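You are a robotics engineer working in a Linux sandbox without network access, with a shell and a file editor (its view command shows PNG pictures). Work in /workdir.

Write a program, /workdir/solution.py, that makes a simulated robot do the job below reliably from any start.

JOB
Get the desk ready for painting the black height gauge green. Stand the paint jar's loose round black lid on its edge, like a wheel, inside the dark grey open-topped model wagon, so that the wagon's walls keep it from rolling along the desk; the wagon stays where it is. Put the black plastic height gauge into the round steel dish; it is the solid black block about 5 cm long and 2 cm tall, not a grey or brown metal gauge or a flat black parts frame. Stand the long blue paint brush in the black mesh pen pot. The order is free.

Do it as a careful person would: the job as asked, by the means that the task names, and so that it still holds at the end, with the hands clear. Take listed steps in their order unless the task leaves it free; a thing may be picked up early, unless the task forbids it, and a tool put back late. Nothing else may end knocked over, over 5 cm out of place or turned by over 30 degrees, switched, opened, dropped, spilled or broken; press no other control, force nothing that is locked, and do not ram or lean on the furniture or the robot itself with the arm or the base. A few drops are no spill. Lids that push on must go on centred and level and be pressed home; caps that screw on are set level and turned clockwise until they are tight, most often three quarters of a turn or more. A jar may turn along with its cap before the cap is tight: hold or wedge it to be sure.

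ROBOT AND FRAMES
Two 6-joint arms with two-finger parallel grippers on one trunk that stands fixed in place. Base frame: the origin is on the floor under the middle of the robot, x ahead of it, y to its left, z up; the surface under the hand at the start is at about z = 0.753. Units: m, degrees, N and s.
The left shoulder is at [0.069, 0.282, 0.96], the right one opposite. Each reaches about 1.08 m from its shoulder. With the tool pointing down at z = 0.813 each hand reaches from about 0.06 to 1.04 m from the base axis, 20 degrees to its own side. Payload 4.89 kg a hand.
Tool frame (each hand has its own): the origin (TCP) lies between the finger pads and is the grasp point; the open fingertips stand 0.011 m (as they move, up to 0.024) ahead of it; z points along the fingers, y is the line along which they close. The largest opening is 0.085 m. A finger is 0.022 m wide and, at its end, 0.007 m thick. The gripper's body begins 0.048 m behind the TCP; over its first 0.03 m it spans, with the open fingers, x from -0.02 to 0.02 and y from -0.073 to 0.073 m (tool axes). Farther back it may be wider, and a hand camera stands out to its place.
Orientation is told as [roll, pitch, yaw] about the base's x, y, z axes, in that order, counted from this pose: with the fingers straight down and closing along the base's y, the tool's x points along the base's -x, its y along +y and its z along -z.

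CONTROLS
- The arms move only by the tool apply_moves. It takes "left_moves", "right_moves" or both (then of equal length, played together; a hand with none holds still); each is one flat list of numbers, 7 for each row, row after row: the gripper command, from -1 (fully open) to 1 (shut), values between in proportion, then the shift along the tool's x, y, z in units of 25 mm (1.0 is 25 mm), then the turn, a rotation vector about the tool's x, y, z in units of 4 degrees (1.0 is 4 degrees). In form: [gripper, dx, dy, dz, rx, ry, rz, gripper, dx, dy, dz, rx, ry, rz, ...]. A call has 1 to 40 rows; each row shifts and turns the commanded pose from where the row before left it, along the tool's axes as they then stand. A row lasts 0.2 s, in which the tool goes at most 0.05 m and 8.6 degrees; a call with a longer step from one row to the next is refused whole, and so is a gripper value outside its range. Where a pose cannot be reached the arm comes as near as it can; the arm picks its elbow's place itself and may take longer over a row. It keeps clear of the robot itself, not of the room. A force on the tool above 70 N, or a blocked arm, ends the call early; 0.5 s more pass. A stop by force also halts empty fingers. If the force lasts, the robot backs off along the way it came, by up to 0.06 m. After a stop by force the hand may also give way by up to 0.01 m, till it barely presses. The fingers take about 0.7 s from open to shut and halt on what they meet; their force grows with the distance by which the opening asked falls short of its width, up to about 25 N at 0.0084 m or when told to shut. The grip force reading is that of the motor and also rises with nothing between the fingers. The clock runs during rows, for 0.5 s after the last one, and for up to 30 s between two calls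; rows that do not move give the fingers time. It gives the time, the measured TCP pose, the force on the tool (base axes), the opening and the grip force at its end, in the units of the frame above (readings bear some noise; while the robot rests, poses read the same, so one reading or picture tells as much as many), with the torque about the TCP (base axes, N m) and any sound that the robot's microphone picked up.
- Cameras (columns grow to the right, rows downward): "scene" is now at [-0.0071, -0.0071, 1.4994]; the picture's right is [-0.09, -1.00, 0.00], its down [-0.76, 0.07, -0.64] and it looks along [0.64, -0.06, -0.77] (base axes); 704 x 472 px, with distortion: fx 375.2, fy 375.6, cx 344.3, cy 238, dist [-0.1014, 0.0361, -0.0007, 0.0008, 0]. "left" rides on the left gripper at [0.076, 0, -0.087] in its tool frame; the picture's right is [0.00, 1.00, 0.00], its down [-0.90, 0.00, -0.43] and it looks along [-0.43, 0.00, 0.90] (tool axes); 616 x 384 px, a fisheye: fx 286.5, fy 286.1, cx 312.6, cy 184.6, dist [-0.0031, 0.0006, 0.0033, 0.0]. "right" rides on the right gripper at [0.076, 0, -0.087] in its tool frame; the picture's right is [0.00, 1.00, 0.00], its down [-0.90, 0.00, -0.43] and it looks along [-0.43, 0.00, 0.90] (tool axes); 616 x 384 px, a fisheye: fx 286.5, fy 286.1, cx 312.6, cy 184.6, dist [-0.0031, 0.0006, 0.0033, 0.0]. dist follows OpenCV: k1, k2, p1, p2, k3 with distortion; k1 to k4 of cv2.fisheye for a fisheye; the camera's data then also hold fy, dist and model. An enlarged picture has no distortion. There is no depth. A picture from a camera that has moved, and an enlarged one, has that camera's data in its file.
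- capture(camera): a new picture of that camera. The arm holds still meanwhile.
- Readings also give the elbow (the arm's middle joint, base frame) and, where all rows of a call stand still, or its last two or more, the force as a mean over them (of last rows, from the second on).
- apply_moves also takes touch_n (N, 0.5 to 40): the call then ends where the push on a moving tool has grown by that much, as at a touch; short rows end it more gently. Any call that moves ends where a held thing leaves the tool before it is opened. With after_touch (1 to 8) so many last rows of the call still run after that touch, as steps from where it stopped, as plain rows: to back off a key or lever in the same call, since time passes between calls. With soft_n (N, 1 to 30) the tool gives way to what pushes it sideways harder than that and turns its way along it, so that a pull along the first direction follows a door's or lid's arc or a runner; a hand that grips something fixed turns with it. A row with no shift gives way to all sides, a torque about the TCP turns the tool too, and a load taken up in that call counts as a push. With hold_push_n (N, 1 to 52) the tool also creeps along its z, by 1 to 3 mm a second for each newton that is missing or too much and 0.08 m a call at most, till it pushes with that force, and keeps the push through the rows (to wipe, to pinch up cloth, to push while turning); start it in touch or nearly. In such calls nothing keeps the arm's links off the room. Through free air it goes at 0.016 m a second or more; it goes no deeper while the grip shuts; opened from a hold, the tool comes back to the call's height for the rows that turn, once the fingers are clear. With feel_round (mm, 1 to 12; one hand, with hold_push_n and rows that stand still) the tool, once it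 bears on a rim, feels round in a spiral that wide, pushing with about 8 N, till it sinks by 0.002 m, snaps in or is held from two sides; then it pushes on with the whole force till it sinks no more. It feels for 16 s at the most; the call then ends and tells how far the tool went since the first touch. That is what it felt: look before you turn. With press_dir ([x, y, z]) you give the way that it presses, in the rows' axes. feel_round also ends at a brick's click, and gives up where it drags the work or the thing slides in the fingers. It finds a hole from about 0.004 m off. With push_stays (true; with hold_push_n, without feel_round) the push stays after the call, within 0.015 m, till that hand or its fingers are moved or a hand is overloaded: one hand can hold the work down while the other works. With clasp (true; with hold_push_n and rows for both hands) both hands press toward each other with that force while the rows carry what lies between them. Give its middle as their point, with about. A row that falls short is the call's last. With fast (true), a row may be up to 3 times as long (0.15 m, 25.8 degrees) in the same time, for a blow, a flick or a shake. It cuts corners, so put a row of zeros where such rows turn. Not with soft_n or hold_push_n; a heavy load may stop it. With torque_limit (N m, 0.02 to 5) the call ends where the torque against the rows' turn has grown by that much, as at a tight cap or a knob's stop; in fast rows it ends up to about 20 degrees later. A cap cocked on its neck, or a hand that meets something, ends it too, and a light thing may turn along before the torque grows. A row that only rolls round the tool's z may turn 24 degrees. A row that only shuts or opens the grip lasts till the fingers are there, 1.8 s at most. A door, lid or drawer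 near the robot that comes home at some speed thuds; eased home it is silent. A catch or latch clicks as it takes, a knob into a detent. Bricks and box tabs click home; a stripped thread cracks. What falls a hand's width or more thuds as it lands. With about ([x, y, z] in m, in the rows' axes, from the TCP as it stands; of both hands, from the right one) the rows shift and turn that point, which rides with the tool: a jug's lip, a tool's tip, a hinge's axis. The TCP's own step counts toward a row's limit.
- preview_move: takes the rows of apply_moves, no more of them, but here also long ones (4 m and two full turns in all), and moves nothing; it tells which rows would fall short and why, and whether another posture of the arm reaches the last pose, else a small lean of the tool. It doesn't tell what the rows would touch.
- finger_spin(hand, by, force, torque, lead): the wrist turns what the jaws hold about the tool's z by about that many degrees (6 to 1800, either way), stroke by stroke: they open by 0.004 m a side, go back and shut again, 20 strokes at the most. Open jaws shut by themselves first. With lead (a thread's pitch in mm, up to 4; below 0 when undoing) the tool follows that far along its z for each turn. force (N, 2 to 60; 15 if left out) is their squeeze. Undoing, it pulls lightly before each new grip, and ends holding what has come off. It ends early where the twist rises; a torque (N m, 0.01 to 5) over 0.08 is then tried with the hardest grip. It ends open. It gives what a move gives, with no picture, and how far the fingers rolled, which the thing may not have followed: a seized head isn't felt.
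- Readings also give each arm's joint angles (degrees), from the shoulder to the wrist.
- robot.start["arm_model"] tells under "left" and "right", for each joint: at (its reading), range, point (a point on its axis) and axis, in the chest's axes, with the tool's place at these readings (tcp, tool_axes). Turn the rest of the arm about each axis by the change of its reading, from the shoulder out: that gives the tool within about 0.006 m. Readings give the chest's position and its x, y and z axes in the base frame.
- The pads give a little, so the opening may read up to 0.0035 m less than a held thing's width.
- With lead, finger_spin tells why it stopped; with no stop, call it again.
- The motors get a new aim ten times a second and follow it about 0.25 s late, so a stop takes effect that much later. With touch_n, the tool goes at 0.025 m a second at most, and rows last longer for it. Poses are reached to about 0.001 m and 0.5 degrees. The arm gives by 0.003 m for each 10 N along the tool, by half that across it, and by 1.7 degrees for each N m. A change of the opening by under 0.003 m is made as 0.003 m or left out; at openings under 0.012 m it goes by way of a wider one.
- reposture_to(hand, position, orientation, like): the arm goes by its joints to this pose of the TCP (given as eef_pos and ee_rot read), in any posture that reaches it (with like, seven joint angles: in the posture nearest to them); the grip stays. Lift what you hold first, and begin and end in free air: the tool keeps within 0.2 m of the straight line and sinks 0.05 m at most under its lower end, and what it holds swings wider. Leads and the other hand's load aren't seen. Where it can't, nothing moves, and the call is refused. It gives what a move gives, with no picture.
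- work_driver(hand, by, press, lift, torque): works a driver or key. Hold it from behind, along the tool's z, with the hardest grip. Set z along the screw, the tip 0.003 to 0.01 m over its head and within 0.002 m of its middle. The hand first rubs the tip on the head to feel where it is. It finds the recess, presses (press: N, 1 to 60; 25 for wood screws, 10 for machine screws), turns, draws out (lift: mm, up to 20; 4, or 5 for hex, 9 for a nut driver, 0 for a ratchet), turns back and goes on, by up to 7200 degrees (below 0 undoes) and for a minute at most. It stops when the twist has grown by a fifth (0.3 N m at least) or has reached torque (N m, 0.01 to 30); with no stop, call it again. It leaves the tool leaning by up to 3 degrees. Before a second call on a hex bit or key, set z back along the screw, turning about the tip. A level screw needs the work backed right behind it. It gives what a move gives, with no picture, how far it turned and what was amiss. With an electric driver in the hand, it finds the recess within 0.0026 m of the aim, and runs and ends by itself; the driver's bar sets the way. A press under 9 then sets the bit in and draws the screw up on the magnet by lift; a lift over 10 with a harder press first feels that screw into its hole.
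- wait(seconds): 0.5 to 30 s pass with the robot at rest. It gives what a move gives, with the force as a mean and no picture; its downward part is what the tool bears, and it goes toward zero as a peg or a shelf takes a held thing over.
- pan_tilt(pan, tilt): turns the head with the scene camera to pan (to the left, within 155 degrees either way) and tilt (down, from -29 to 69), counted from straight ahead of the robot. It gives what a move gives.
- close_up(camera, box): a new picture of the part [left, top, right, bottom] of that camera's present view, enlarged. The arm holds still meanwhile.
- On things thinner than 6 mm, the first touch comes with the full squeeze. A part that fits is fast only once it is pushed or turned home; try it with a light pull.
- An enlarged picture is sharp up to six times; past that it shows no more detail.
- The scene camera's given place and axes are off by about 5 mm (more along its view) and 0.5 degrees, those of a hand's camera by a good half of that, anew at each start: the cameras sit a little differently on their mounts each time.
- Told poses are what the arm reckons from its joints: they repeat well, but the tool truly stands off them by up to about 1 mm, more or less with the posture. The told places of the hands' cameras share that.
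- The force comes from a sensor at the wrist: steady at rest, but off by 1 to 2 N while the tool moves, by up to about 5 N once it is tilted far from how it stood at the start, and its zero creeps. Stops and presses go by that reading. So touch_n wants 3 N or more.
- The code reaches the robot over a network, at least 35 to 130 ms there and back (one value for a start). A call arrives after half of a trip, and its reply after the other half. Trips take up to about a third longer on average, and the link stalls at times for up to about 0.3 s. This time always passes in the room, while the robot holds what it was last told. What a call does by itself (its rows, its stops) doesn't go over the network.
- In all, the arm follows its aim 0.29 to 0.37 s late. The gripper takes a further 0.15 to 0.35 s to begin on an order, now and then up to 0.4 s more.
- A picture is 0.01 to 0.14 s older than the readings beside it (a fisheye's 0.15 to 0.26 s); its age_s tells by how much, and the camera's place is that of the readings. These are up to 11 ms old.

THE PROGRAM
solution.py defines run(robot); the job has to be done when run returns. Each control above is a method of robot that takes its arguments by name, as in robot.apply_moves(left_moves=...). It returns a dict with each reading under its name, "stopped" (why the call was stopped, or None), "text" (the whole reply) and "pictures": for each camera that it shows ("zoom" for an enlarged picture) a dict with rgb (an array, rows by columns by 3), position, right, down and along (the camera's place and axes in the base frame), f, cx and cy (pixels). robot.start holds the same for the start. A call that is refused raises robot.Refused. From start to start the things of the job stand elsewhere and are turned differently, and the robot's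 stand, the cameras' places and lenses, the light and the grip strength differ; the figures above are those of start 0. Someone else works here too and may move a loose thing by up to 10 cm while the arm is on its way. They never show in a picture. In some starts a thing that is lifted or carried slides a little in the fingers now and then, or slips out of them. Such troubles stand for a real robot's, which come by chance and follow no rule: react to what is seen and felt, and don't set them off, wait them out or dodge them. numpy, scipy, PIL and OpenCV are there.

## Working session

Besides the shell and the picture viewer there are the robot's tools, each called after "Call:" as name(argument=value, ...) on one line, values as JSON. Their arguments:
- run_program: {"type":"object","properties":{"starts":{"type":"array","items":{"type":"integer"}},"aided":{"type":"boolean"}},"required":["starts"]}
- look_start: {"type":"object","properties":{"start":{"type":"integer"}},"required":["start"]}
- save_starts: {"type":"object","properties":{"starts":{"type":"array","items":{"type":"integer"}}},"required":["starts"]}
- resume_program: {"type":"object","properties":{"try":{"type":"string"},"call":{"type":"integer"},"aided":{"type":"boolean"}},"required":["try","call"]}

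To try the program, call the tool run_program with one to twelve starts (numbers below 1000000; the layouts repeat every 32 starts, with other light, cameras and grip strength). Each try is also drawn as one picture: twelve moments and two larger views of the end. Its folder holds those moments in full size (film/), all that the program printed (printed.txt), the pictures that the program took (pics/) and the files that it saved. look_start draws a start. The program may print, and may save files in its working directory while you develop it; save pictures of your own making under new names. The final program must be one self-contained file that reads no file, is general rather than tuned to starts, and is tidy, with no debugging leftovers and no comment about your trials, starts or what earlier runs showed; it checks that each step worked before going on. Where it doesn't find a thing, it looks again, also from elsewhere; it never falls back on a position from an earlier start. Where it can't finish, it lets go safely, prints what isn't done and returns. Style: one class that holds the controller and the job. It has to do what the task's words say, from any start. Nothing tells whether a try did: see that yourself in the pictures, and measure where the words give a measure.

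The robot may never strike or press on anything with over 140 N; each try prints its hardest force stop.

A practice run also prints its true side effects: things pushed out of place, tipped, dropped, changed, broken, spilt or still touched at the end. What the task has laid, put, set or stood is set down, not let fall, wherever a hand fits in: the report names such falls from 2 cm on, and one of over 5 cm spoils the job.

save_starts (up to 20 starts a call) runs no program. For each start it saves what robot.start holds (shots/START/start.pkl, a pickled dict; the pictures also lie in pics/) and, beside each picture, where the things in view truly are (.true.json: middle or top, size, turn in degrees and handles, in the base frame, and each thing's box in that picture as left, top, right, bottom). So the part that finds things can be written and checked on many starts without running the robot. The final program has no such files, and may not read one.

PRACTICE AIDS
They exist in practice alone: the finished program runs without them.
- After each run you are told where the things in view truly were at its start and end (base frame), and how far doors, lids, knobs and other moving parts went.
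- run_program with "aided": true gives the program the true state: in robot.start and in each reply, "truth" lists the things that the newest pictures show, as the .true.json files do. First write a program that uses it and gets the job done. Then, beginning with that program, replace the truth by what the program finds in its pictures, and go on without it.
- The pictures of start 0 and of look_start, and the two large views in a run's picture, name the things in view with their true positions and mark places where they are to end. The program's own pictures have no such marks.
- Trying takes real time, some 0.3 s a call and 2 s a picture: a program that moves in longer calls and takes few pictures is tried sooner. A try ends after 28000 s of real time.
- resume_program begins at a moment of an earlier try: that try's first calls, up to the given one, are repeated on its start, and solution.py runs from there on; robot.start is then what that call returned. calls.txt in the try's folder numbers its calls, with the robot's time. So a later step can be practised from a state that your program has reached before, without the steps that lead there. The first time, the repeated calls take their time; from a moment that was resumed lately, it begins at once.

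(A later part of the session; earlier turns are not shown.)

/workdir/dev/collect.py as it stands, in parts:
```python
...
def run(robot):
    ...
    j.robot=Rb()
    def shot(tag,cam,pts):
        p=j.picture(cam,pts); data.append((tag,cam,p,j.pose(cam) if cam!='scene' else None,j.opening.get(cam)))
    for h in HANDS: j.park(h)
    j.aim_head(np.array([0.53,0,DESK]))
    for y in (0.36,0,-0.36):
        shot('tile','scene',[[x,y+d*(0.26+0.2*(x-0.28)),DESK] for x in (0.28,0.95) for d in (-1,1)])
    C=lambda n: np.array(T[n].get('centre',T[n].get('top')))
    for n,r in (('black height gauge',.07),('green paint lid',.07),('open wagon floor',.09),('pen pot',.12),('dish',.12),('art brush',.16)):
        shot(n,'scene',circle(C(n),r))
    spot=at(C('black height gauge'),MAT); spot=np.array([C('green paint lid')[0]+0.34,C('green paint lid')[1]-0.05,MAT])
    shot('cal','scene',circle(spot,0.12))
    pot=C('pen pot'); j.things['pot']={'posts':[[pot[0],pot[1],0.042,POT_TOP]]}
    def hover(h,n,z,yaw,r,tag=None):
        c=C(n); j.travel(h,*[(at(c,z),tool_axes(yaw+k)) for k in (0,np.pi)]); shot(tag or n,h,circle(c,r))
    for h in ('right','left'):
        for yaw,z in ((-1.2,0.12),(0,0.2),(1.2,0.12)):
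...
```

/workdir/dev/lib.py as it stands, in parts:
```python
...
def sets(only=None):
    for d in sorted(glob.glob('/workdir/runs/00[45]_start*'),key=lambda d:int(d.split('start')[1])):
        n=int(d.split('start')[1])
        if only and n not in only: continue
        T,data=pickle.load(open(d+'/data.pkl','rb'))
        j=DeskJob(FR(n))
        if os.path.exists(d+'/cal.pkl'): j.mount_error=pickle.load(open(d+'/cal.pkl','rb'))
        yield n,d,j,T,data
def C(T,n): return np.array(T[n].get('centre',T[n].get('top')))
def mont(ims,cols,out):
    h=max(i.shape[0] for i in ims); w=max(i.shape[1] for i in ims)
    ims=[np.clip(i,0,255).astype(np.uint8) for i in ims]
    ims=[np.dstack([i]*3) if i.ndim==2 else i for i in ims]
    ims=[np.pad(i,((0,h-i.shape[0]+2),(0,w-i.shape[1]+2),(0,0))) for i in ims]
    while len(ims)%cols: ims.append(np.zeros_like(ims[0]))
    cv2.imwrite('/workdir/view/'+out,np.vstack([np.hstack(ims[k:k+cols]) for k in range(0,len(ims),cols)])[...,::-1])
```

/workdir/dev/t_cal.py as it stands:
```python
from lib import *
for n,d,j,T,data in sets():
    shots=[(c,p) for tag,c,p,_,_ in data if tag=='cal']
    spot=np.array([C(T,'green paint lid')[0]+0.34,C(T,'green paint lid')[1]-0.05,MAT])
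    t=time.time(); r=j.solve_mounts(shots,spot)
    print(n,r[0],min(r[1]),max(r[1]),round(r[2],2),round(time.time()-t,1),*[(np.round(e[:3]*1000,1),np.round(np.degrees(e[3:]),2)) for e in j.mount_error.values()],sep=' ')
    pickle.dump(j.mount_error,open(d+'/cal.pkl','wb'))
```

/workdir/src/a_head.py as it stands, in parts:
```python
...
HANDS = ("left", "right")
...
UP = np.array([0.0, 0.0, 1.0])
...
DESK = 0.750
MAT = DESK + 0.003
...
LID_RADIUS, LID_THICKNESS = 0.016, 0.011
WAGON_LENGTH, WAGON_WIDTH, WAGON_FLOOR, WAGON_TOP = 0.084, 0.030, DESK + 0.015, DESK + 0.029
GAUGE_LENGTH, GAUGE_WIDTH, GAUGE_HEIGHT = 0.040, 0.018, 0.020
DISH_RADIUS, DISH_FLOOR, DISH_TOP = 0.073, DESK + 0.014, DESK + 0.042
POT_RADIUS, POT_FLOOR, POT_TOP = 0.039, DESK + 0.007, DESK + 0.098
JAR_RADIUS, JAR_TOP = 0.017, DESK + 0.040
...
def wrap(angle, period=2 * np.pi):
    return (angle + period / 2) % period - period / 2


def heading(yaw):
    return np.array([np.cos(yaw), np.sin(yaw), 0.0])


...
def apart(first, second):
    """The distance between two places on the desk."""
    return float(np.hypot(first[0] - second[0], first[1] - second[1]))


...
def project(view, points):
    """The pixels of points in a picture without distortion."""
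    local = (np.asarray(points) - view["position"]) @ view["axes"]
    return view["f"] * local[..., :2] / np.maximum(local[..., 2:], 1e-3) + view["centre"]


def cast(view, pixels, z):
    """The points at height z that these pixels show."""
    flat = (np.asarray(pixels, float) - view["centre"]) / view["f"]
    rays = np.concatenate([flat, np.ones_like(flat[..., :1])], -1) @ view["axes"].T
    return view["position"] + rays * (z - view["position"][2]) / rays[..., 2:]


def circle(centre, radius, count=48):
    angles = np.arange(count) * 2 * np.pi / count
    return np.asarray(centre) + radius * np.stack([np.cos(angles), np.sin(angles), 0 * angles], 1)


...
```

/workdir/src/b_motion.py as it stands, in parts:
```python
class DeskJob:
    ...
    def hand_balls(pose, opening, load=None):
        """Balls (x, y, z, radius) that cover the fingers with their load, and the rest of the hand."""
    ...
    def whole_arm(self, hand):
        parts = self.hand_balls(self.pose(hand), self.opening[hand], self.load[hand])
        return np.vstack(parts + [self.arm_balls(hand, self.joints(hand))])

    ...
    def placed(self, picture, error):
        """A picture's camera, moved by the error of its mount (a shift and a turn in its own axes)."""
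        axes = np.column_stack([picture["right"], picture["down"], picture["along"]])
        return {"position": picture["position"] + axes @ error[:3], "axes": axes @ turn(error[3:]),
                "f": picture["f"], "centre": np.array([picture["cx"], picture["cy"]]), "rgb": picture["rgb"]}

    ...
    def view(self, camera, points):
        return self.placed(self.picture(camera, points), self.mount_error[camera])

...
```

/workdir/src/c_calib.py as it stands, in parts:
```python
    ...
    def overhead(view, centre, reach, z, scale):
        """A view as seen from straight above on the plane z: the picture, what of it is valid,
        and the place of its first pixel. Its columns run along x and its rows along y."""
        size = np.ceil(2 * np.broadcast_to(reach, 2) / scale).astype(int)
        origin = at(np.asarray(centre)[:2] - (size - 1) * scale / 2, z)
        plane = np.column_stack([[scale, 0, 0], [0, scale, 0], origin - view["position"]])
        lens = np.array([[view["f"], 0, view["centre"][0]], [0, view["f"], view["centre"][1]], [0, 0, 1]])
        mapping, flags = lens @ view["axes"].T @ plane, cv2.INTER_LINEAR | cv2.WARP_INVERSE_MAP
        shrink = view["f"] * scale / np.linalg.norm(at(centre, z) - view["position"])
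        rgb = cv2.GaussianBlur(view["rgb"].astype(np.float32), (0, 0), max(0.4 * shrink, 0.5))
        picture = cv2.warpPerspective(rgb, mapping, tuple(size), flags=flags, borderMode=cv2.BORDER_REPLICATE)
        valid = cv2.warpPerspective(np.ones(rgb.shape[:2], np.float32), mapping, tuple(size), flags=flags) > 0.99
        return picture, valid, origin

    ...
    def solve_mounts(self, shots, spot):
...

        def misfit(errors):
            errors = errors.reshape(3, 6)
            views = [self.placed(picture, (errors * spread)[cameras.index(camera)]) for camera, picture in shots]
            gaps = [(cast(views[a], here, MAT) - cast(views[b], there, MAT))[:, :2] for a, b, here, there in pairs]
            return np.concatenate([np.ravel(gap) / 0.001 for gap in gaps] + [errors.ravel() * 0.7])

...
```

```bash
cd /workdir; python3 - <<'E'
s=open('src/c_calib.py').read()
a=s.index("        def misfit(errors):")
s=s[:a]+'''        def gaps(errors):
            errors = errors.reshape(3, 6) * spread
            views = [self.placed(picture, errors[cameras.index(camera)]) for camera, picture in shots]
            return np.vstack([cast(views[a], here, MAT) - cast(views[b], there, MAT) for a, b, here, there in pairs])

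        errors = np.zeros(18)
        for tolerance in (0.008, 0.003, 0.001):
            weights = 60 / np.hypot(1, np.linalg.norm(gaps(errors), axis=1, keepdims=True) / tolerance)
            errors = optimize.least_squares(lambda trial: np.append(gaps(trial)[:, :2] * weights, trial / 3), errors).x
        self.mount_error = dict(zip(cameras, errors.reshape(3, 6) * spread))
        return len(pairs), [len(p[2]) for p in pairs], 1000*np.median(np.linalg.norm(gaps(errors), axis=1))

'''
open('src/c_calib.py','w').write(s)
E
cd dev; python3 t_cal.py | sed 's/array//g'
```

```text
0 21 99 142 0.32 1.5 (([ 0.4, -1.6,  1.6]), ([-0.02,  0.02,  0.01])) (([-0.5, -0.1,  1. ]), ([ 0.13, -0.11, -0.05])) (([ 0.6,  1. , -0.4]), ([-0.14,  0.19, -0.05]))
1 21 107 142 0.57 1.4 (([-2.6,  1. ,  3.9]), ([-0.18, -0.15, -0.09])) (([2.3, 0.1, 3.3]), ([-0.14, -0.01, -0.01])) (([ 0.2,  2.3, -1.9]), ([-0.3 ,  0.  ,  0.03]))
2 21 107 143 0.56 1.4 (([ 2.2,  1.3, -3.9]), ([0.22, 0.1 , 0.07])) (([-1.6, -3.2,  3.1]), ([-0.2 , -0.1 ,  0.07])) (([-0.4, -0.8,  2.3]), ([-0.15,  0.01, -0.56]))
4 21 99 142 0.3 1.5 (([-1.2, -0.9,  1.5]), ([0.05, 0.01, 0.02])) (([-2.1, -3.2, -1.8]), ([-0.09, -0.13, -0.07])) (([-2.6,  1.5, -0.7]), ([-0.22, -0.31, -0.07]))
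5 21 113 142 0.77 1.5 (([-2. , -0.5,  1. ]), ([-0.03,  0.1 ,  0.3 ])) (([-1.6,  0.1, -1.2]), ([-0.13, -0.32, -0.16])) (([ 1.2, -1.3,  2.2]), ([-0.03,  0.08, -0.64]))
7 21 108 142 0.31 1.5 (([-2.9, -1. , -0.1]), ([ 0.19, -0.02, -0.11])) (([1.1, 0.6, 2.6]), ([-0.01, -0.19,  0.05])) (([-0.5,  0.5, -3.1]), ([ 0.16, -0.06,  0.09]))
10 21 107 142 0.61 1.4 (([ 2.3, -2.2,  0.2]), ([-0.17, -0.03,  0.01])) (([ 0.6,  0.5, -3.9]), ([ 0.17, -0.  , -0.22])) (([-3.1,  0.4,  2.8]), ([-0.3 , -0.56,  0.39]))
12 21 92 142 0.48 1.4 (([ 0.5,  0.4, -4.1]), ([0.27, 0.24, 0.09])) (([-3.1,  4. ,  0.1]), ([-0.07, -0.18, -0.02])) (([0.3, 1.3, 1. ]), ([-0.36,  0.21, -0.07]))
13 21 103 142 0.66 1.4 (([ 2.5, -2.9, -0.9]), ([-0.12, -0.02,  0.01])) (([-0.7,  3.2, -2. ]), ([0.3 , 0.11, 0.1 ])) (([-1. , -0.9,  0.5]), ([-0.04, -0.23, -0.32]))
14 21 107 142 0.25 1.5 (([-0.9,  0.6,  2.7]), ([-0.22,  0.1 , -0.03])) (([-1.2,  0.7,  4.5]), ([-0.22, -0.15,  0.08])) (([ 1.5,  1.9, -1.4]), ([-0.3 ,  0.28, -0.11]))
15 21 109 141 0.52 1.5 (([0.6, 0.7, 4.8]), ([-0.27, -0.22, -0.39])) (([-2.4,  0.9,  0.4]), ([0.07, 0.16, 0.24])) (([ 0. , -0.3, -1.7]), ([0.12, 0.16, 0.33]))
17 21 109 142 0.41 1.3 (([-0.1,  4. , -2.1]), ([ 0.18, -0.08, -0.02])) (([-0.7, -0.6,  5.7]), ([-0.03,  0.28,  0.19])) (([ 1.2,  2.7, -2.4]), ([-0.09,  0.06,  0.05]))
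19 21 111 143 0.65 1.3 (([-4. , -0.1, -1.6]), ([-0.19,  0.1 ,  0.08])) (([-0.1,  1.3, -0.3]), ([ 0.17,  0.05, -0.03])) (([ 1.4, -0.8,  1.7]), ([-0.21,  0.16,  0.35]))
```

```bash
cd /workdir/dev; cat > t_v.py <<'E'
from lib import *
ims=[]
for n,d,j,T,data in sets():
    g=T['black height gauge']; c=C(T,'black height gauge'); a=heading(np.radians(g['yaw'])); b=np.cross(UP,a)
    for tag,cam,p,_,_ in data:
        if tag=='black height gauge':
            v=j.placed(p,j.mount_error[cam]); im,val,o=j.overhead(v,c,0.04,0.763,0.0004)
            q=np.array([c+a*s*.022+b*t*.01 for s,t in ((1,1),(1,-1),(-1,-1),(-1,1))]); q=((q-o)[:,:2]/0.0004)
            im=np.ascontiguousarray(im.clip(0,255).astype(np.uint8))
            for k in q: cv2.circle(im,tuple(int(x) for x in k),2,(255,0,0),-1)
            cv2.putText(im,str(n),(2,12),0,.4,(255,255,0)); ims.append(im)
mont(ims,9,'a.png')
E
python3 t_v.py
```

```text
(no output)
```

View /workdir/view/a.png

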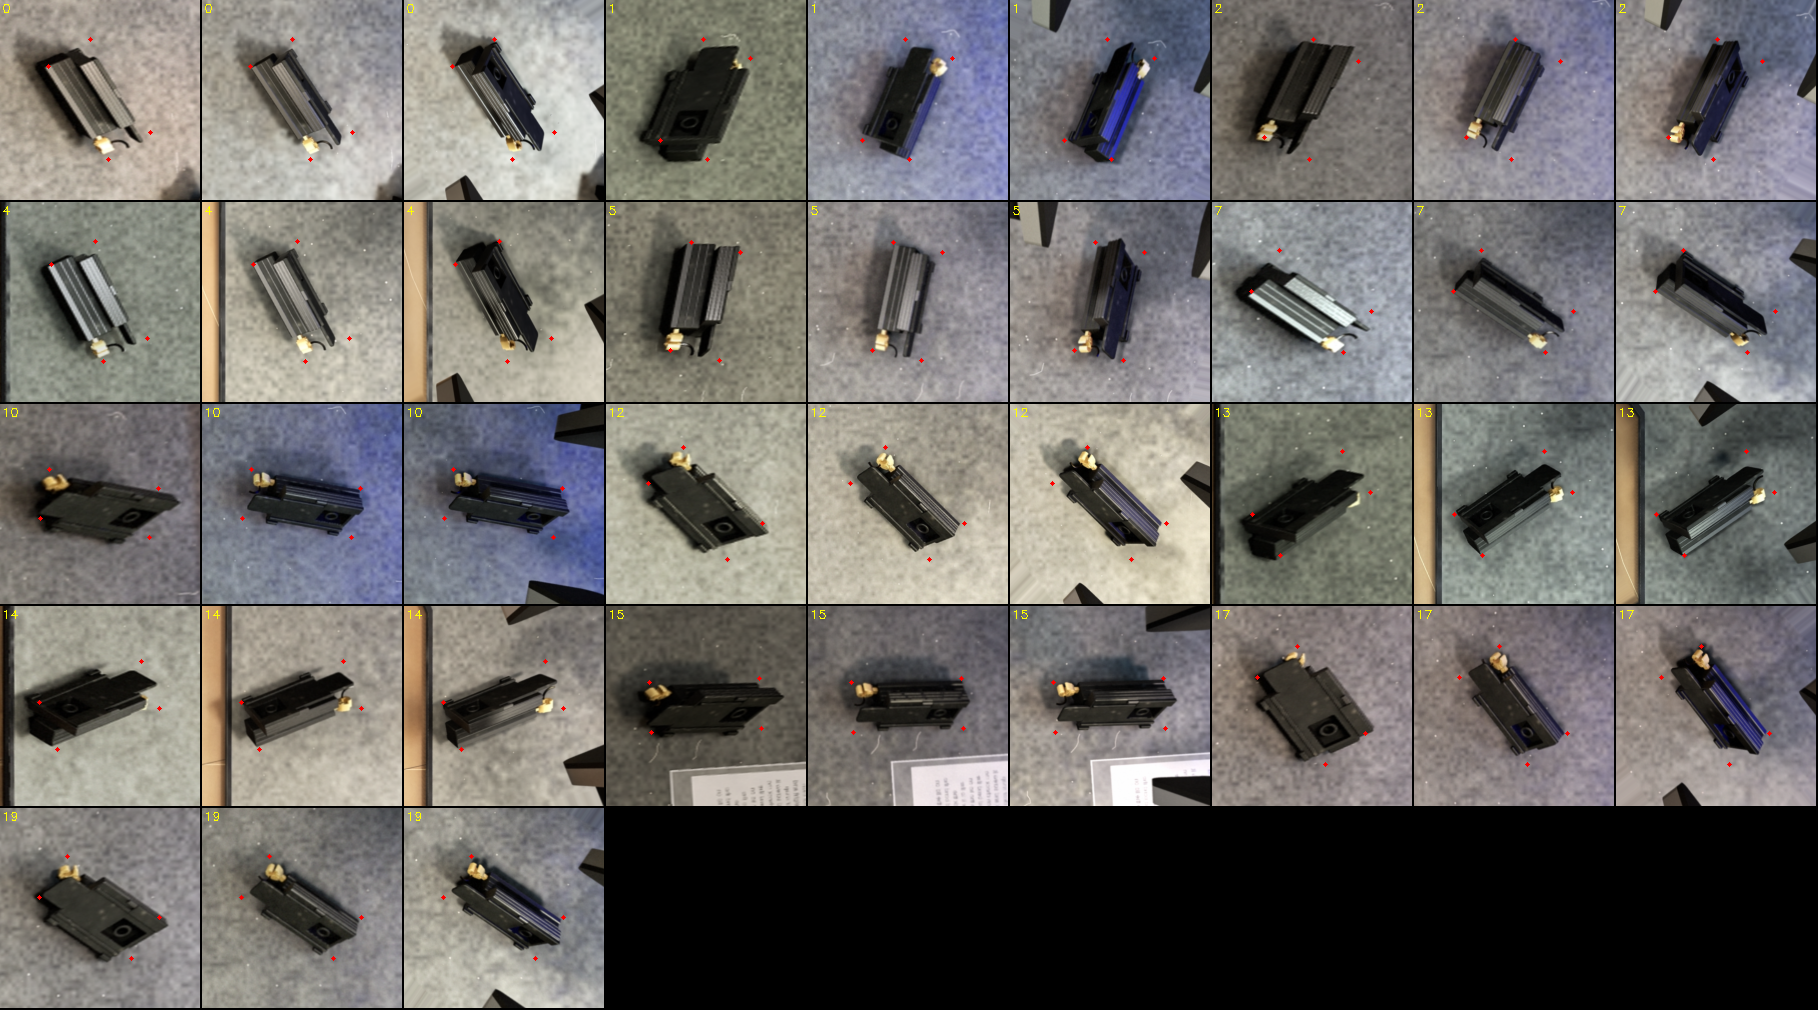

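```bash
cd /workdir; cat > src/d_find.py <<'E'
    # ---------------------------------------------------------------- finding things

    def hidden(self, view):
        """Which pixels of a view the robot itself covers."""
        balls = np.vstack([self.whole_arm(hand) for hand in HANDS])
        offsets, radii = balls[:, :3] - view["position"], balls[:, 3] + 0.002
        height, width = view["rgb"].shape[:2]
        pixels = np.stack(np.meshgrid(np.arange(2, width, 4), np.arange(2, height, 4)), -1)
        rays = np.dstack([(pixels - view["centre"]) / view["f"], np.ones(pixels.shape[:2])]) @ view["axes"].T
        rays /= np.linalg.norm(rays, axis=2, keepdims=True)
        tangent = (offsets ** 2).sum(1) - radii ** 2
        outside = tangent > 0.02 ** 2
        covered = (rays @ offsets[outside].T > np.sqrt(tangent[outside])).any(2).astype(np.uint8)
        return cv2.resize(cv2.dilate(covered, np.ones((3, 3))), (width, height), interpolation=cv2.INTER_NEAREST) > 0

    @staticmethod
    def features(view, spot):
        """Maps of how black, blue, green and light each pixel is, for things near a spot."""
        pixel = (spot - view["position"]) @ view["axes"][:, 2] / view["f"]
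        rgb = cv2.GaussianBlur(view["rgb"].astype(np.float32), (0, 0), max(0.0003 / pixel, 0.6))
        red, green, blue = rgb.transpose(2, 0, 1)
        coarse = cv2.resize(red, None, fx=pixel / 0.004, fy=pixel / 0.004, interpolation=cv2.INTER_AREA)
        ground = cv2.resize(ndimage.median_filter(coarse, 35, mode="mirror"), red.shape[::-1])
        greenness = np.clip(((green - np.maximum(red, blue)) / (green + 15) - 0.12) / 0.15, 0, 1)
        blueness = np.clip(((blue - red) / (blue + red + 20) - 0.04) / 0.16, 0, 1)
        woodness = np.clip(((red - blue) / (red + blue + 10) - 0.2) / 0.15, 0, 1)
        black = np.clip((0.8 - red / (ground + 1)) / 0.3, 0, 1) * (1 - woodness) * (1 - greenness)
        size = 2 * int(0.004 / pixel) + 1
        solid = cv2.morphologyEx(black, cv2.MORPH_CLOSE, cv2.getStructuringElement(cv2.MORPH_ELLIPSE, (size, size)))
        maps = {"black": black, "solid": solid, "blue": blueness, "green": greenness, "wood": woodness,
                "light": np.log(rgb.mean(2) + 15)}
        for values in maps.values():
            values[view["hidden"]] = np.nan
        return {name: np.pad(values, 1, constant_values=np.nan) for name, values in maps.items()}

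    @staticmethod
    def sample(view, feature, points):
        """A feature at points in space; not a number where they are out of sight."""
        values = view["maps"][feature]
        pixels = (project(view, points) + 1.5).astype(np.int32)
        return values[np.clip(pixels[..., 1], 0, len(values) - 1), np.clip(pixels[..., 0], 0, values.shape[1] - 1)]

    @staticmethod
    def average(values):
        """The mean over the last axis, marked down where less than two thirds are in sight."""
        return np.nansum(values, -1) / np.maximum(np.isfinite(values).sum(-1), values.shape[-1] * 2 / 3)

    @staticmethod
    def spread(places, points, shifted=True):
        """Points given in a thing's own axes, for each of its places (x, y, yaw)."""
        x, y, yaw = places.T[:, :, None].astype(np.float32) * np.array([shifted, shifted, 1])[:, None, None]
        along, across, up = np.asarray(points, np.float32).T
        return np.stack([x + np.cos(yaw) * along - np.sin(yaw) * across,
                         y + np.sin(yaw) * along + np.cos(yaw) * across, up + 0 * x], -1)

    @staticmethod
    def outline(length, width=None):
        """Points round a rectangle, or round a circle of that diameter, and their outward normals."""
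        if width is None:
            normals = circle(np.zeros(3), 1.0, 32)
            return normals * length / 2, normals
        sides = [[(t * length, s * width / 2, 0), (0, s, 0)] for s in (-1, 1) for t in np.linspace(-0.43, 0.43, 10)]
        ends = [[(s * length / 2, t * width, 0), (s, 0, 0)] for s in (-1, 1) for t in np.linspace(-0.33, 0.33, 4)]
        return np.array(sides + ends).transpose(1, 0, 2)

    def block_score(self, view, feature, places, outline, foot, top, blur):
        """How well an upright block with that outline is filled with a feature and stands free of it."""
        edge, normals = self.spread(places, outline[0]), self.spread(places, outline[1], False)
        edge[..., 2] = np.where(((view["position"] - edge) * normals).sum(-1) > 0, foot, top)
        core = self.sample(view, feature, self.spread(places, outline[0][::2] * 0.45 + (foot + top) / 2 * UP))
        inside, outside, farther = (self.sample(view, feature, edge + normals * d) for d in (-blur, blur, 0.007))
        return self.average(0.6 * (inside - outside) - 0.4 * farther) + 0.4 * self.average(core)

    def lid_score(self, view, places, blur):
        return self.block_score(view, "black", places, self.outline(2 * LID_RADIUS), DESK, DESK + LID_THICKNESS, blur)

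    def gauge_score(self, view, places, blur, floor=MAT):
        outline = self.outline(GAUGE_LENGTH - 0.005, GAUGE_WIDTH - 0.003)
        score = self.block_score(view, "solid", places, outline, floor + 0.002, floor + 0.017, max(blur, 0.003))
        return score

    def jar_score(self, view, places, blur):
        return self.block_score(view, "green", places, self.outline(0.024), JAR_TOP - 0.015, JAR_TOP, max(blur, 0.003))

    def wagon_score(self, view, places, blur):
        body = self.outline(WAGON_LENGTH + 0.002, WAGON_WIDTH + 0.002)
        score = self.block_score(view, "solid", places, body, DESK + 0.008, WAGON_TOP, max(blur, 0.004))
        edge, normals = self.outline(WAGON_LENGTH - 0.002, WAGON_WIDTH - 0.002)
        walls, inside = (self.sample(view, "light", self.spread(places, edge + normals * d + WAGON_TOP * UP))
                         for d in (0.0007, -max(blur, 0.0007)))
        return 0.6 * score + 0.4 * self.average(np.clip((walls - inside) / 0.6, -1, 1))

    def pot_score(self, view, places, blur):
        def ring(radius, z):
            return self.spread(places, circle(z * UP, radius, 32))
        rim, outside, inside = (self.sample(view, "black", ring(POT_RADIUS + d, POT_TOP))
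                                for d in (0, 0.003 + blur, -0.003 - blur))
        floor = self.sample(view, "black", ring(0.6 * POT_RADIUS, POT_FLOOR))
        beside = self.sample(view, "black", ring(POT_RADIUS + 0.012, POT_FLOOR))
        return 0.7 * self.average(rim - (outside + inside) / 2) + 0.5 * self.average(floor - beside)

    def dish_score(self, view, places, blur):
        def edge(radius, z):
            steps = np.array([-1.0, 0.0, 1.0]) * max(blur, 0.0015)
            lights = [self.sample(view, "light", self.spread(places, circle(z * UP, radius + d))) for d in steps]
            return self.average(np.minimum(np.ptp(lights, axis=0) / 0.4, 1))
        floor, around = (self.average(self.sample(view, "wood", self.spread(places, circle(z * UP, radius, 24))))
                         for radius, z in ((0.03, DISH_FLOOR), (DISH_RADIUS + 0.02, DESK)))
        plain = self.average(1 - self.sample(view, "solid", self.spread(places, circle(DISH_FLOOR * UP, 0.04, 16))))
        return edge(DISH_RADIUS, DISH_TOP) - edge(DISH_RADIUS + 0.012, DISH_TOP) + 0.3 * (around - floor + plain - 1)

    def search(self, view, name, centre, reach, step=0.004, keep=6):
        """The best places (score, x, y, yaw) of a thing within reach of a centre, the best first."""
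        feature, height, period = {"lid": ("black", DESK + 0.006, 0), "gauge": ("solid", MAT + 0.01, np.pi),
                                   "wagon": ("solid", WAGON_FLOOR + 0.005, np.pi), "jar": ("green", JAR_TOP - 0.006, 0),
                                   "pot": ("solid", POT_FLOOR, 0), "dish": (None, DISH_FLOOR, 0)}[name]
        score = getattr(self, name + "_score")
        spans = [middle + np.arange(-span, span + 1e-6, step) for middle, span in zip(centre, np.broadcast_to(reach, 2))]
        grid = np.stack(np.meshgrid(*spans, [height]), -1).reshape(-1, 3)
        grid = grid[self.sample(view, feature, grid) > 0.4 if feature else self.sample(view, "wood", grid) < 0.9]
        yaws = np.arange(0, period or 0.1, np.pi / 15)
        places = np.column_stack([np.repeat(grid[:, :2], len(yaws), 0), np.tile(yaws, len(grid))])
        scores = np.concatenate([[]] + [score(view, places[i:i + 5000], step) for i in range(0, len(places), 5000)])
        offsets = np.array(list(itertools.product(range(-2, 3), range(-2, 3), range(-2, 3) if period else [0])))
        found = []
        while len(found) < keep and len(scores):
            place = places[scores.argmax()]
            rest = np.linalg.norm(places[:, :2] - place[:2], axis=1) > 0.015
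            places, scores = places[rest], scores[rest]
            for fine in (0.002, 0.001, 0.0004):
                trials = place + offsets * [fine, fine, 25 * fine]
                values = score(view, trials, 1.6 * fine)
                place = trials[values >= values.max() - 0.005].mean(0)
            found.append((float(values.max()), *place))
        return sorted(found, reverse=True)

E
cat >> dev/lib.py <<'E'
NAMES={'lid':'green paint lid','gauge':'black height gauge','wagon':'open wagon floor','pot':'pen pot','dish':'dish','jar':'green paint jar','brush':'art brush'}
def mkview(j,cam,p,pose,opening,spot):
    v=j.placed(p,j.mount_error[cam])
    if cam=='scene': v['hidden']=np.zeros(p['rgb'].shape[:2],bool)
    else:
        j.whole_arm=lambda h: np.vstack(j.hand_balls(pose,opening))
        v['hidden']=j.hidden(v)
    v['maps']=j.features(v,spot); return v
E
cat > dev/t_find.py <<'E'
from lib import *
names=sys.argv[1].split(',')
for name in names:
  print('==',name)
  for n,d,j,T,data in sets():
    if NAMES[name] not in T: continue
    c=C(T,NAMES[name]); yaw=np.radians(T[NAMES[name]]['yaw']); out=f'{n:2d} '
    def fmt(f): return '%.2f(%+.1f,%+.1f,%+.0f)'%(f[0],(f[1]-c[0])*1e3,(f[2]-c[1])*1e3,np.degrees(wrap(f[3]-yaw,np.pi)) if name in('gauge','wagon') else 0)
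    al=[]; t=time.time()
    for (tag,cam,p,pose,op),y in zip(data[:3],(0.36,0,-0.36)):
        v=mkview(j,cam,p,pose,op,np.array([0.6,y,DESK])); al+=j.search(v,name,(0.62,y),(0.34,0.3))
    al.sort(reverse=True); good=[f for f in al if apart(f[1:3],c)<0.02]; bad=[f for f in al if apart(f[1:3],c)>=0.02]
    out+=(fmt(good[0]) if good else 'MISS')+' | bad '+('%.2f@%.2f,%.2f'%bad[0][:3] if bad else '-')+' %.1fs |'%(time.time()-t)
    for tag,cam,p,pose,op in data:
        if tag==NAMES[name]:
            v=mkview(j,cam,p,pose,op,c); f=j.search(v,name,c[:2]+[0.005,0.007],0.05,keep=2)
            out+=' '+cam[0]+(fmt(f[0]) if f else 'MISS')
    print(out)
E
cd dev; python3 t_find.py lid,gauge,wagon,pot,dish,jar
```

```text
== lid
 0 0.59(+4.4,+0.2,+0) | bad 0.50@0.79,0.42 1.0s | s0.67(-1.5,+0.1,+0) r0.66(-0.5,+0.3,+0) r0.65(+0.2,-0.6,+0)
 1 0.58(+1.4,+3.8,+0) | bad 0.49@0.78,0.42 1.0s | s0.63(-0.8,+1.0,+0) r0.59(+2.8,+0.0,+0) r0.71(+1.3,-0.7,+0)
 2 0.59(-1.0,+0.0,+0) | bad 0.49@0.80,-0.24 1.0s | s0.66(-0.8,-0.4,+0) r0.66(-1.8,-0.5,+0) r0.48(+0.3,+1.3,+0)
 4 0.61(+1.7,-0.5,+0) | bad 0.47@0.74,0.37 1.1s | s0.72(+1.2,-1.2,+0) r0.71(-0.8,-0.5,+0) r0.65(-0.4,-1.3,+0)
 5 0.57(-0.8,+0.8,+0) | bad 0.51@0.77,-0.21 0.9s | s0.68(-1.3,+0.5,+0) r0.72(-0.8,+0.4,+0) r0.69(-0.4,+0.2,+0)
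 7 0.65(-0.1,-0.2,+0) | bad 0.47@0.94,-0.55 0.9s | s0.66(+0.4,-0.6,+0) r0.74(-0.8,+0.0,+0) r0.67(+1.9,+2.4,+0)
10 0.56(+4.6,-1.0,+0) | bad 0.51@0.83,0.42 0.9s | s0.61(-1.8,-1.4,+0) r0.71(-0.8,+0.4,+0) r0.68(+0.2,-0.4,+0)
12 0.63(+0.2,-0.8,+0) | bad 0.58@0.94,-0.55 0.9s | s0.69(+0.2,-0.6,+0) r0.67(-0.8,-0.4,+0) r0.66(-0.8,-1.1,+0)
13 0.63(+1.9,-0.4,+0) | bad 0.50@0.78,0.42 0.9s | s0.69(+2.2,-0.1,+0) r0.76(+0.2,+0.0,+0) r0.69(+1.0,-0.8,+0)
14 0.57(-1.0,-0.9,+0) | bad 0.47@0.79,0.47 0.9s | s0.68(-1.8,-0.6,+0) r0.64(-0.8,+0.4,+0) r0.69(-0.8,-0.8,+0)
15 0.39(+3.8,-0.8,+0) | bad 0.51@0.78,0.42 0.9s | s0.41(+61.8,-21.0,+0) r0.66(+0.2,-0.7,+0) r0.66(+0.2,-1.8,+0)
17 0.60(+4.4,+0.3,+0) | bad 0.50@0.78,0.42 1.0s | s0.68(-0.8,-1.0,+0) r0.69(-0.3,-0.5,+0) r0.65(-0.3,-1.8,+0)
19 0.63(+0.5,-0.1,+0) | bad 0.46@0.79,0.42 0.9s | s0.70(+0.2,-0.1,+0) r0.61(+0.2,+0.4,+0) r0.66(+0.2,-1.4,+0)
== gauge
 0 0.79(-11.7,-3.0,+12) | bad 0.86@0.32,0.52 1.5s | s0.81(-5.3,+2.0,+4) r0.89(-5.8,-3.5,+8) r0.91(-1.9,-3.5,+0)
 1 0.84(-5.4,+1.2,+0) | bad 0.86@0.33,0.51 1.6s | s0.94(-5.9,+1.7,-1) r0.91(-3.8,+1.8,-0) r0.64(+1.9,+3.9,-1)
 2 0.90(-9.2,-3.3,-0) | bad 0.86@0.33,0.52 1.6s | s0.93(-9.4,-3.0,-2) r0.90(-6.0,-4.4,+0) r0.60(-6.6,+1.7,-29)
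 4 0.69(-7.5,+5.2,-12) | bad 1.00@0.28,0.49 1.7s | s0.82(-6.3,+2.7,+10) r0.81(-6.4,-3.6,+7) r0.92(-2.9,-5.5,-1)
 5 0.88(-8.1,-3.1,+6) | bad 0.87@0.29,-0.57 1.4s | s0.94(-8.4,-2.1,+2) r0.88(-5.0,-2.7,+1) r0.60(-3.2,+2.7,-25)
 7 0.61(-15.6,+4.4,+5) | bad 0.88@0.37,0.54 1.4s | s0.74(-9.0,+3.6,+9) r0.77(-6.8,-2.0,+10) r0.91(-3.7,-1.9,-1)
10 0.88(-4.1,+2.1,+7) | bad 0.89@0.37,0.52 1.2s | s0.86(-5.4,+1.0,+12) r0.72(-0.4,-0.3,-1) r0.77(-0.8,-1.0,+1)
12 0.87(-3.4,+1.6,+3) | bad 0.86@0.37,0.55 1.3s | s0.89(-2.1,+3.0,-5) r0.90(-1.6,+0.9,-2) r0.88(-2.8,-2.0,+1)
13 0.68(-5.8,+3.2,-7) | bad 0.88@0.30,-0.57 1.5s | s0.67(-5.4,+3.5,-9) r0.62(-1.7,-1.5,-8) r0.83(-2.2,+1.9,-6)
14 0.80(-5.1,-3.2,+1) | bad 0.86@0.32,0.54 1.4s | s0.85(-4.7,-2.7,+3) r0.80(-2.5,-2.0,+1) r0.85(-8.9,+2.4,-1)
15 0.77(-5.0,-1.1,+20) | bad 0.88@0.33,0.52 1.5s | s0.73(-7.6,-2.4,+24) r0.63(+5.1,-6.0,+35) r0.68(-6.6,-5.4,-29)
17 0.86(-2.0,+2.0,-3) | bad 0.88@0.32,0.51 1.5s | s0.88(-1.8,+2.1,-2) r0.91(-1.4,+0.0,+2) r0.85(-0.1,-3.1,+4)
19 0.87(-2.7,+3.9,-0) | bad 0.89@0.33,0.51 1.4s | s0.88(-2.1,+4.0,-1) r0.88(-0.2,+1.0,+3) r0.88(+1.5,-0.7,+1)
== wagon
 0 0.90(+0.5,+1.1,-0) | bad 0.70@0.94,0.11 1.8s | s0.92(+0.8,+0.4,+0) l0.97(-2.3,+0.2,+0) l0.94(-1.4,+0.0,-0)
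 1 0.93(+2.2,+0.9,+0) | bad 0.76@0.57,0.17 1.8s | s0.95(-1.1,+0.6,+0) l0.98(-1.5,+0.0,+0) l0.95(-1.7,+0.0,+0)
 2 0.95(+0.0,-0.5,+1) | bad 0.73@0.94,0.10 1.9s | s0.94(-1.8,-1.0,+1) l0.98(-2.4,-0.6,+0) l0.95(-2.3,-1.1,+0)
 4 0.92(+1.4,-0.4,-0) | bad 0.53@0.28,0.65 2.2s | s0.90(+0.2,+0.4,-1) l0.93(+0.4,+1.3,-1) l0.91(-0.3,+0.2,-1)
 5 0.94(-1.3,+1.3,+0) | bad 0.68@0.94,0.11 1.8s | s0.93(-1.4,+0.9,+0) l0.98(-1.5,-1.9,+0) l0.94(-1.3,-1.7,+0)
 7 0.83(+0.3,+0.0,+0) | bad 0.64@0.29,0.61 1.5s | s0.84(+7.2,+0.6,+1) l0.93(-1.4,+0.4,+1) l0.93(-1.0,+0.0,+0)
10 0.98(-0.1,-0.9,+1) | bad 0.73@0.31,0.63 1.3s | s0.94(+1.1,-1.1,+0) l0.96(-2.2,-0.4,+0) l0.90(+1.2,+0.0,+0)
12 0.94(+1.2,+0.0,+2) | bad 0.59@0.29,-0.61 1.5s | s0.92(+2.1,+0.4,+0) l0.99(-1.6,-1.6,+0) l0.95(-1.2,-1.4,+0)
13 0.88(+1.4,+0.7,-0) | bad 0.68@0.28,0.61 1.8s | s0.87(+1.0,+0.5,-0) l0.85(-0.8,-0.6,+0) l0.78(-0.5,-0.4,+0)
14 0.95(-0.2,+0.0,+1) | bad 0.64@0.30,0.53 1.7s | s0.91(-0.8,+0.7,+0) l0.98(+0.6,+1.4,-0) l0.90(-0.2,+1.2,+0)
15 0.96(+0.4,+0.0,-1) | bad 0.69@0.94,0.11 1.8s | s0.94(-1.0,-1.2,+0) l0.94(-0.4,-1.3,+0) l0.94(-0.6,-1.0,+0)
17 0.96(+1.2,-1.0,-0) | bad 0.68@0.94,0.11 1.9s | s0.94(+1.0,-3.0,+0) l0.98(+1.1,+2.0,-0) l0.93(+0.6,-1.7,-0)
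19 0.91(+0.0,-0.2,-0) | bad 0.71@0.30,0.50 1.5s | s0.89(-1.3,-0.2,-0) l0.94(-0.9,+0.3,-1) l0.88(-1.0,+0.0,-0)
== pot
 0 0.74(-2.0,+1.0,+0) | bad 0.40@0.94,-0.36 1.0s | s0.94(-0.4,+1.0,+0) l0.93(+0.4,+0.0,+0)
 1 0.95(-1.4,+0.4,+0) | bad 0.46@0.95,-0.36 1.1s | s1.02(-1.0,-0.5,+0) l0.82(+0.1,+0.3,+0)
 2 1.01(+0.4,-0.6,+0) | bad 0.38@0.95,-0.36 1.0s | s1.04(+0.6,-0.6,+0) l0.78(-0.6,-0.4,+0)
 4 1.00(-1.6,-4.6,+0) | bad 0.43@0.47,-0.10 1.1s | s1.04(-2.9,-5.4,+0) l0.93(-1.6,-1.0,+0)
 5 0.86(-2.0,+0.4,+0) | bad 0.46@0.94,-0.36 0.9s | s0.77(-3.0,+0.2,+0) l0.78(-2.4,-0.6,+0)
 7 1.05(-2.6,-3.6,+0) | bad 0.43@0.94,-0.55 1.0s | s0.95(-4.6,-4.8,+0) l0.90(-1.3,+0.1,+0)
10 0.82(-3.0,+0.2,+0) | bad 0.44@0.92,-0.02 0.9s | s0.98(-2.2,+1.0,+0) l0.88(-0.4,+0.0,+0)
12 1.04(-0.6,-1.6,+0) | bad 0.39@0.91,0.03 1.0s | s0.96(-1.8,-2.6,+0) l0.91(-1.7,-1.1,+0)
13 1.02(+0.0,-5.0,+0) | bad 0.44@0.94,-0.36 1.0s | s1.07(-0.8,-5.2,+0) l0.87(-2.0,+0.0,+0)
14 0.82(-2.4,-2.3,+0) | bad 0.46@0.93,-0.31 0.9s | s0.96(-0.7,-0.5,+0) l0.98(+0.4,-0.8,+0)
15 0.74(-1.6,+0.0,+0) | bad 0.45@0.94,-0.36 0.9s | s0.75(-1.6,+0.0,+0) l0.76(-2.0,+0.6,+0)
17 0.96(-0.5,+0.4,+0) | bad 0.41@0.94,-0.37 1.0s | s0.90(-1.0,+0.0,+0) l0.84(+0.3,+0.1,+0)
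19 0.97(-2.4,-5.0,+0) | bad 0.46@0.93,-0.36 0.9s | s0.92(-2.2,-5.0,+0) l0.88(+0.4,+0.0,+0)
== dish
 0 0.53(-10.6,+4.4,+0) | bad 0.45@0.88,-0.62 1.8s | s0.54(-14.7,+6.2,+0) r0.87(+1.8,-2.8,+0)
 1 0.53(-16.4,+10.6,+0) | bad 0.44@0.88,-0.62 2.0s | s0.60(-17.6,+11.0,+0) r0.77(+2.0,-2.6,+0)
 2 0.55(-15.0,+7.0,+0) | bad 0.40@0.73,-0.52 1.9s | s0.59(-15.0,+5.4,+0) r0.80(+0.7,-1.6,+0)
 4 0.48(+2.0,+3.0,+0) | bad 0.37@0.92,-0.52 2.2s | s0.53(+0.3,+4.0,+0) r0.80(+0.8,-2.8,+0)
 5 0.48(-16.2,+9.5,+0) | bad 0.35@0.88,-0.62 1.8s | s0.54(-16.2,+9.6,+0) r0.78(+1.6,-2.8,+0)
 7 0.54(-12.0,+10.2,+0) | bad 0.41@0.92,-0.56 1.9s | s0.56(-15.2,+13.8,+0) r0.75(+0.6,-3.0,+0)
10 0.64(-0.4,-3.6,+0) | bad 0.51@0.86,-0.60 1.6s | s0.69(+0.4,-3.1,+0) r0.80(+1.5,-2.9,+0)
12 0.54(-2.0,-0.7,+0) | bad 0.51@0.52,-0.44 1.8s | s0.59(-15.7,+13.8,+0) r0.77(+2.0,-2.6,+0)
13 0.58(-8.3,+7.5,+0) | bad 0.37@0.74,-0.51 1.8s | s0.65(-8.4,+6.4,+0) r0.81(+0.8,+0.0,+0)
14 0.59(-2.0,-1.8,+0) | bad 0.44@0.88,-0.56 1.7s | s0.57(+0.8,+1.8,+0) r0.77(+1.4,-2.8,+0)
15 0.62(-2.3,-1.4,+0) | bad 0.60@0.47,-0.49 1.6s | s0.65(-13.2,+14.2,+0) r0.88(+1.5,-4.0,+0)
17 0.57(-2.6,-2.6,+0) | bad 0.48@0.88,-0.62 1.8s | s0.58(-10.7,+4.8,+0) r0.84(+1.6,-4.4,+0)
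19 0.56(-1.9,-0.3,+0) | bad 0.43@0.88,-0.61 1.8s | s0.60(-0.8,-1.0,+0) r0.78(+3.2,-2.2,+0)
== jar
 0 1.00(-1.6,+0.0,+0) | bad 0.67@0.72,-0.58 1.0s |
 1 0.95(-1.4,+1.5,+0) | bad 0.68@0.72,-0.58 1.0s |
 2 0.98(-2.0,-0.4,+0) | bad 0.67@0.72,-0.58 1.0s |
 4 0.77(+0.0,+0.2,+0) | bad 0.64@0.67,-0.56 1.0s |
 5 0.92(-4.4,+0.2,+0) | bad 0.76@0.94,-0.45 0.8s |
 7 0.99(-0.3,+1.5,+0) | bad 0.63@0.76,-0.47 0.9s |
10 0.91(-0.6,+0.0,+0) | bad 0.64@0.78,-0.58 0.9s |
12 0.76(-0.9,-0.8,+0) | bad 0.64@0.76,-0.47 0.9s |
13 0.87(+0.6,+1.2,+0) | bad 0.77@0.94,-0.44 0.9s |
14 0.84(-1.8,-0.6,+0) | bad 0.71@0.73,-0.53 0.8s |
15 0.98(-1.2,+0.6,+0) | bad 0.67@0.72,-0.58 0.8s |
17 1.00(-1.2,-0.3,+0) | bad 0.62@0.73,-0.58 0.9s |
19 1.00(-0.6,+0.6,+0) | bad 0.64@0.72,-0.58 0.8s |
```

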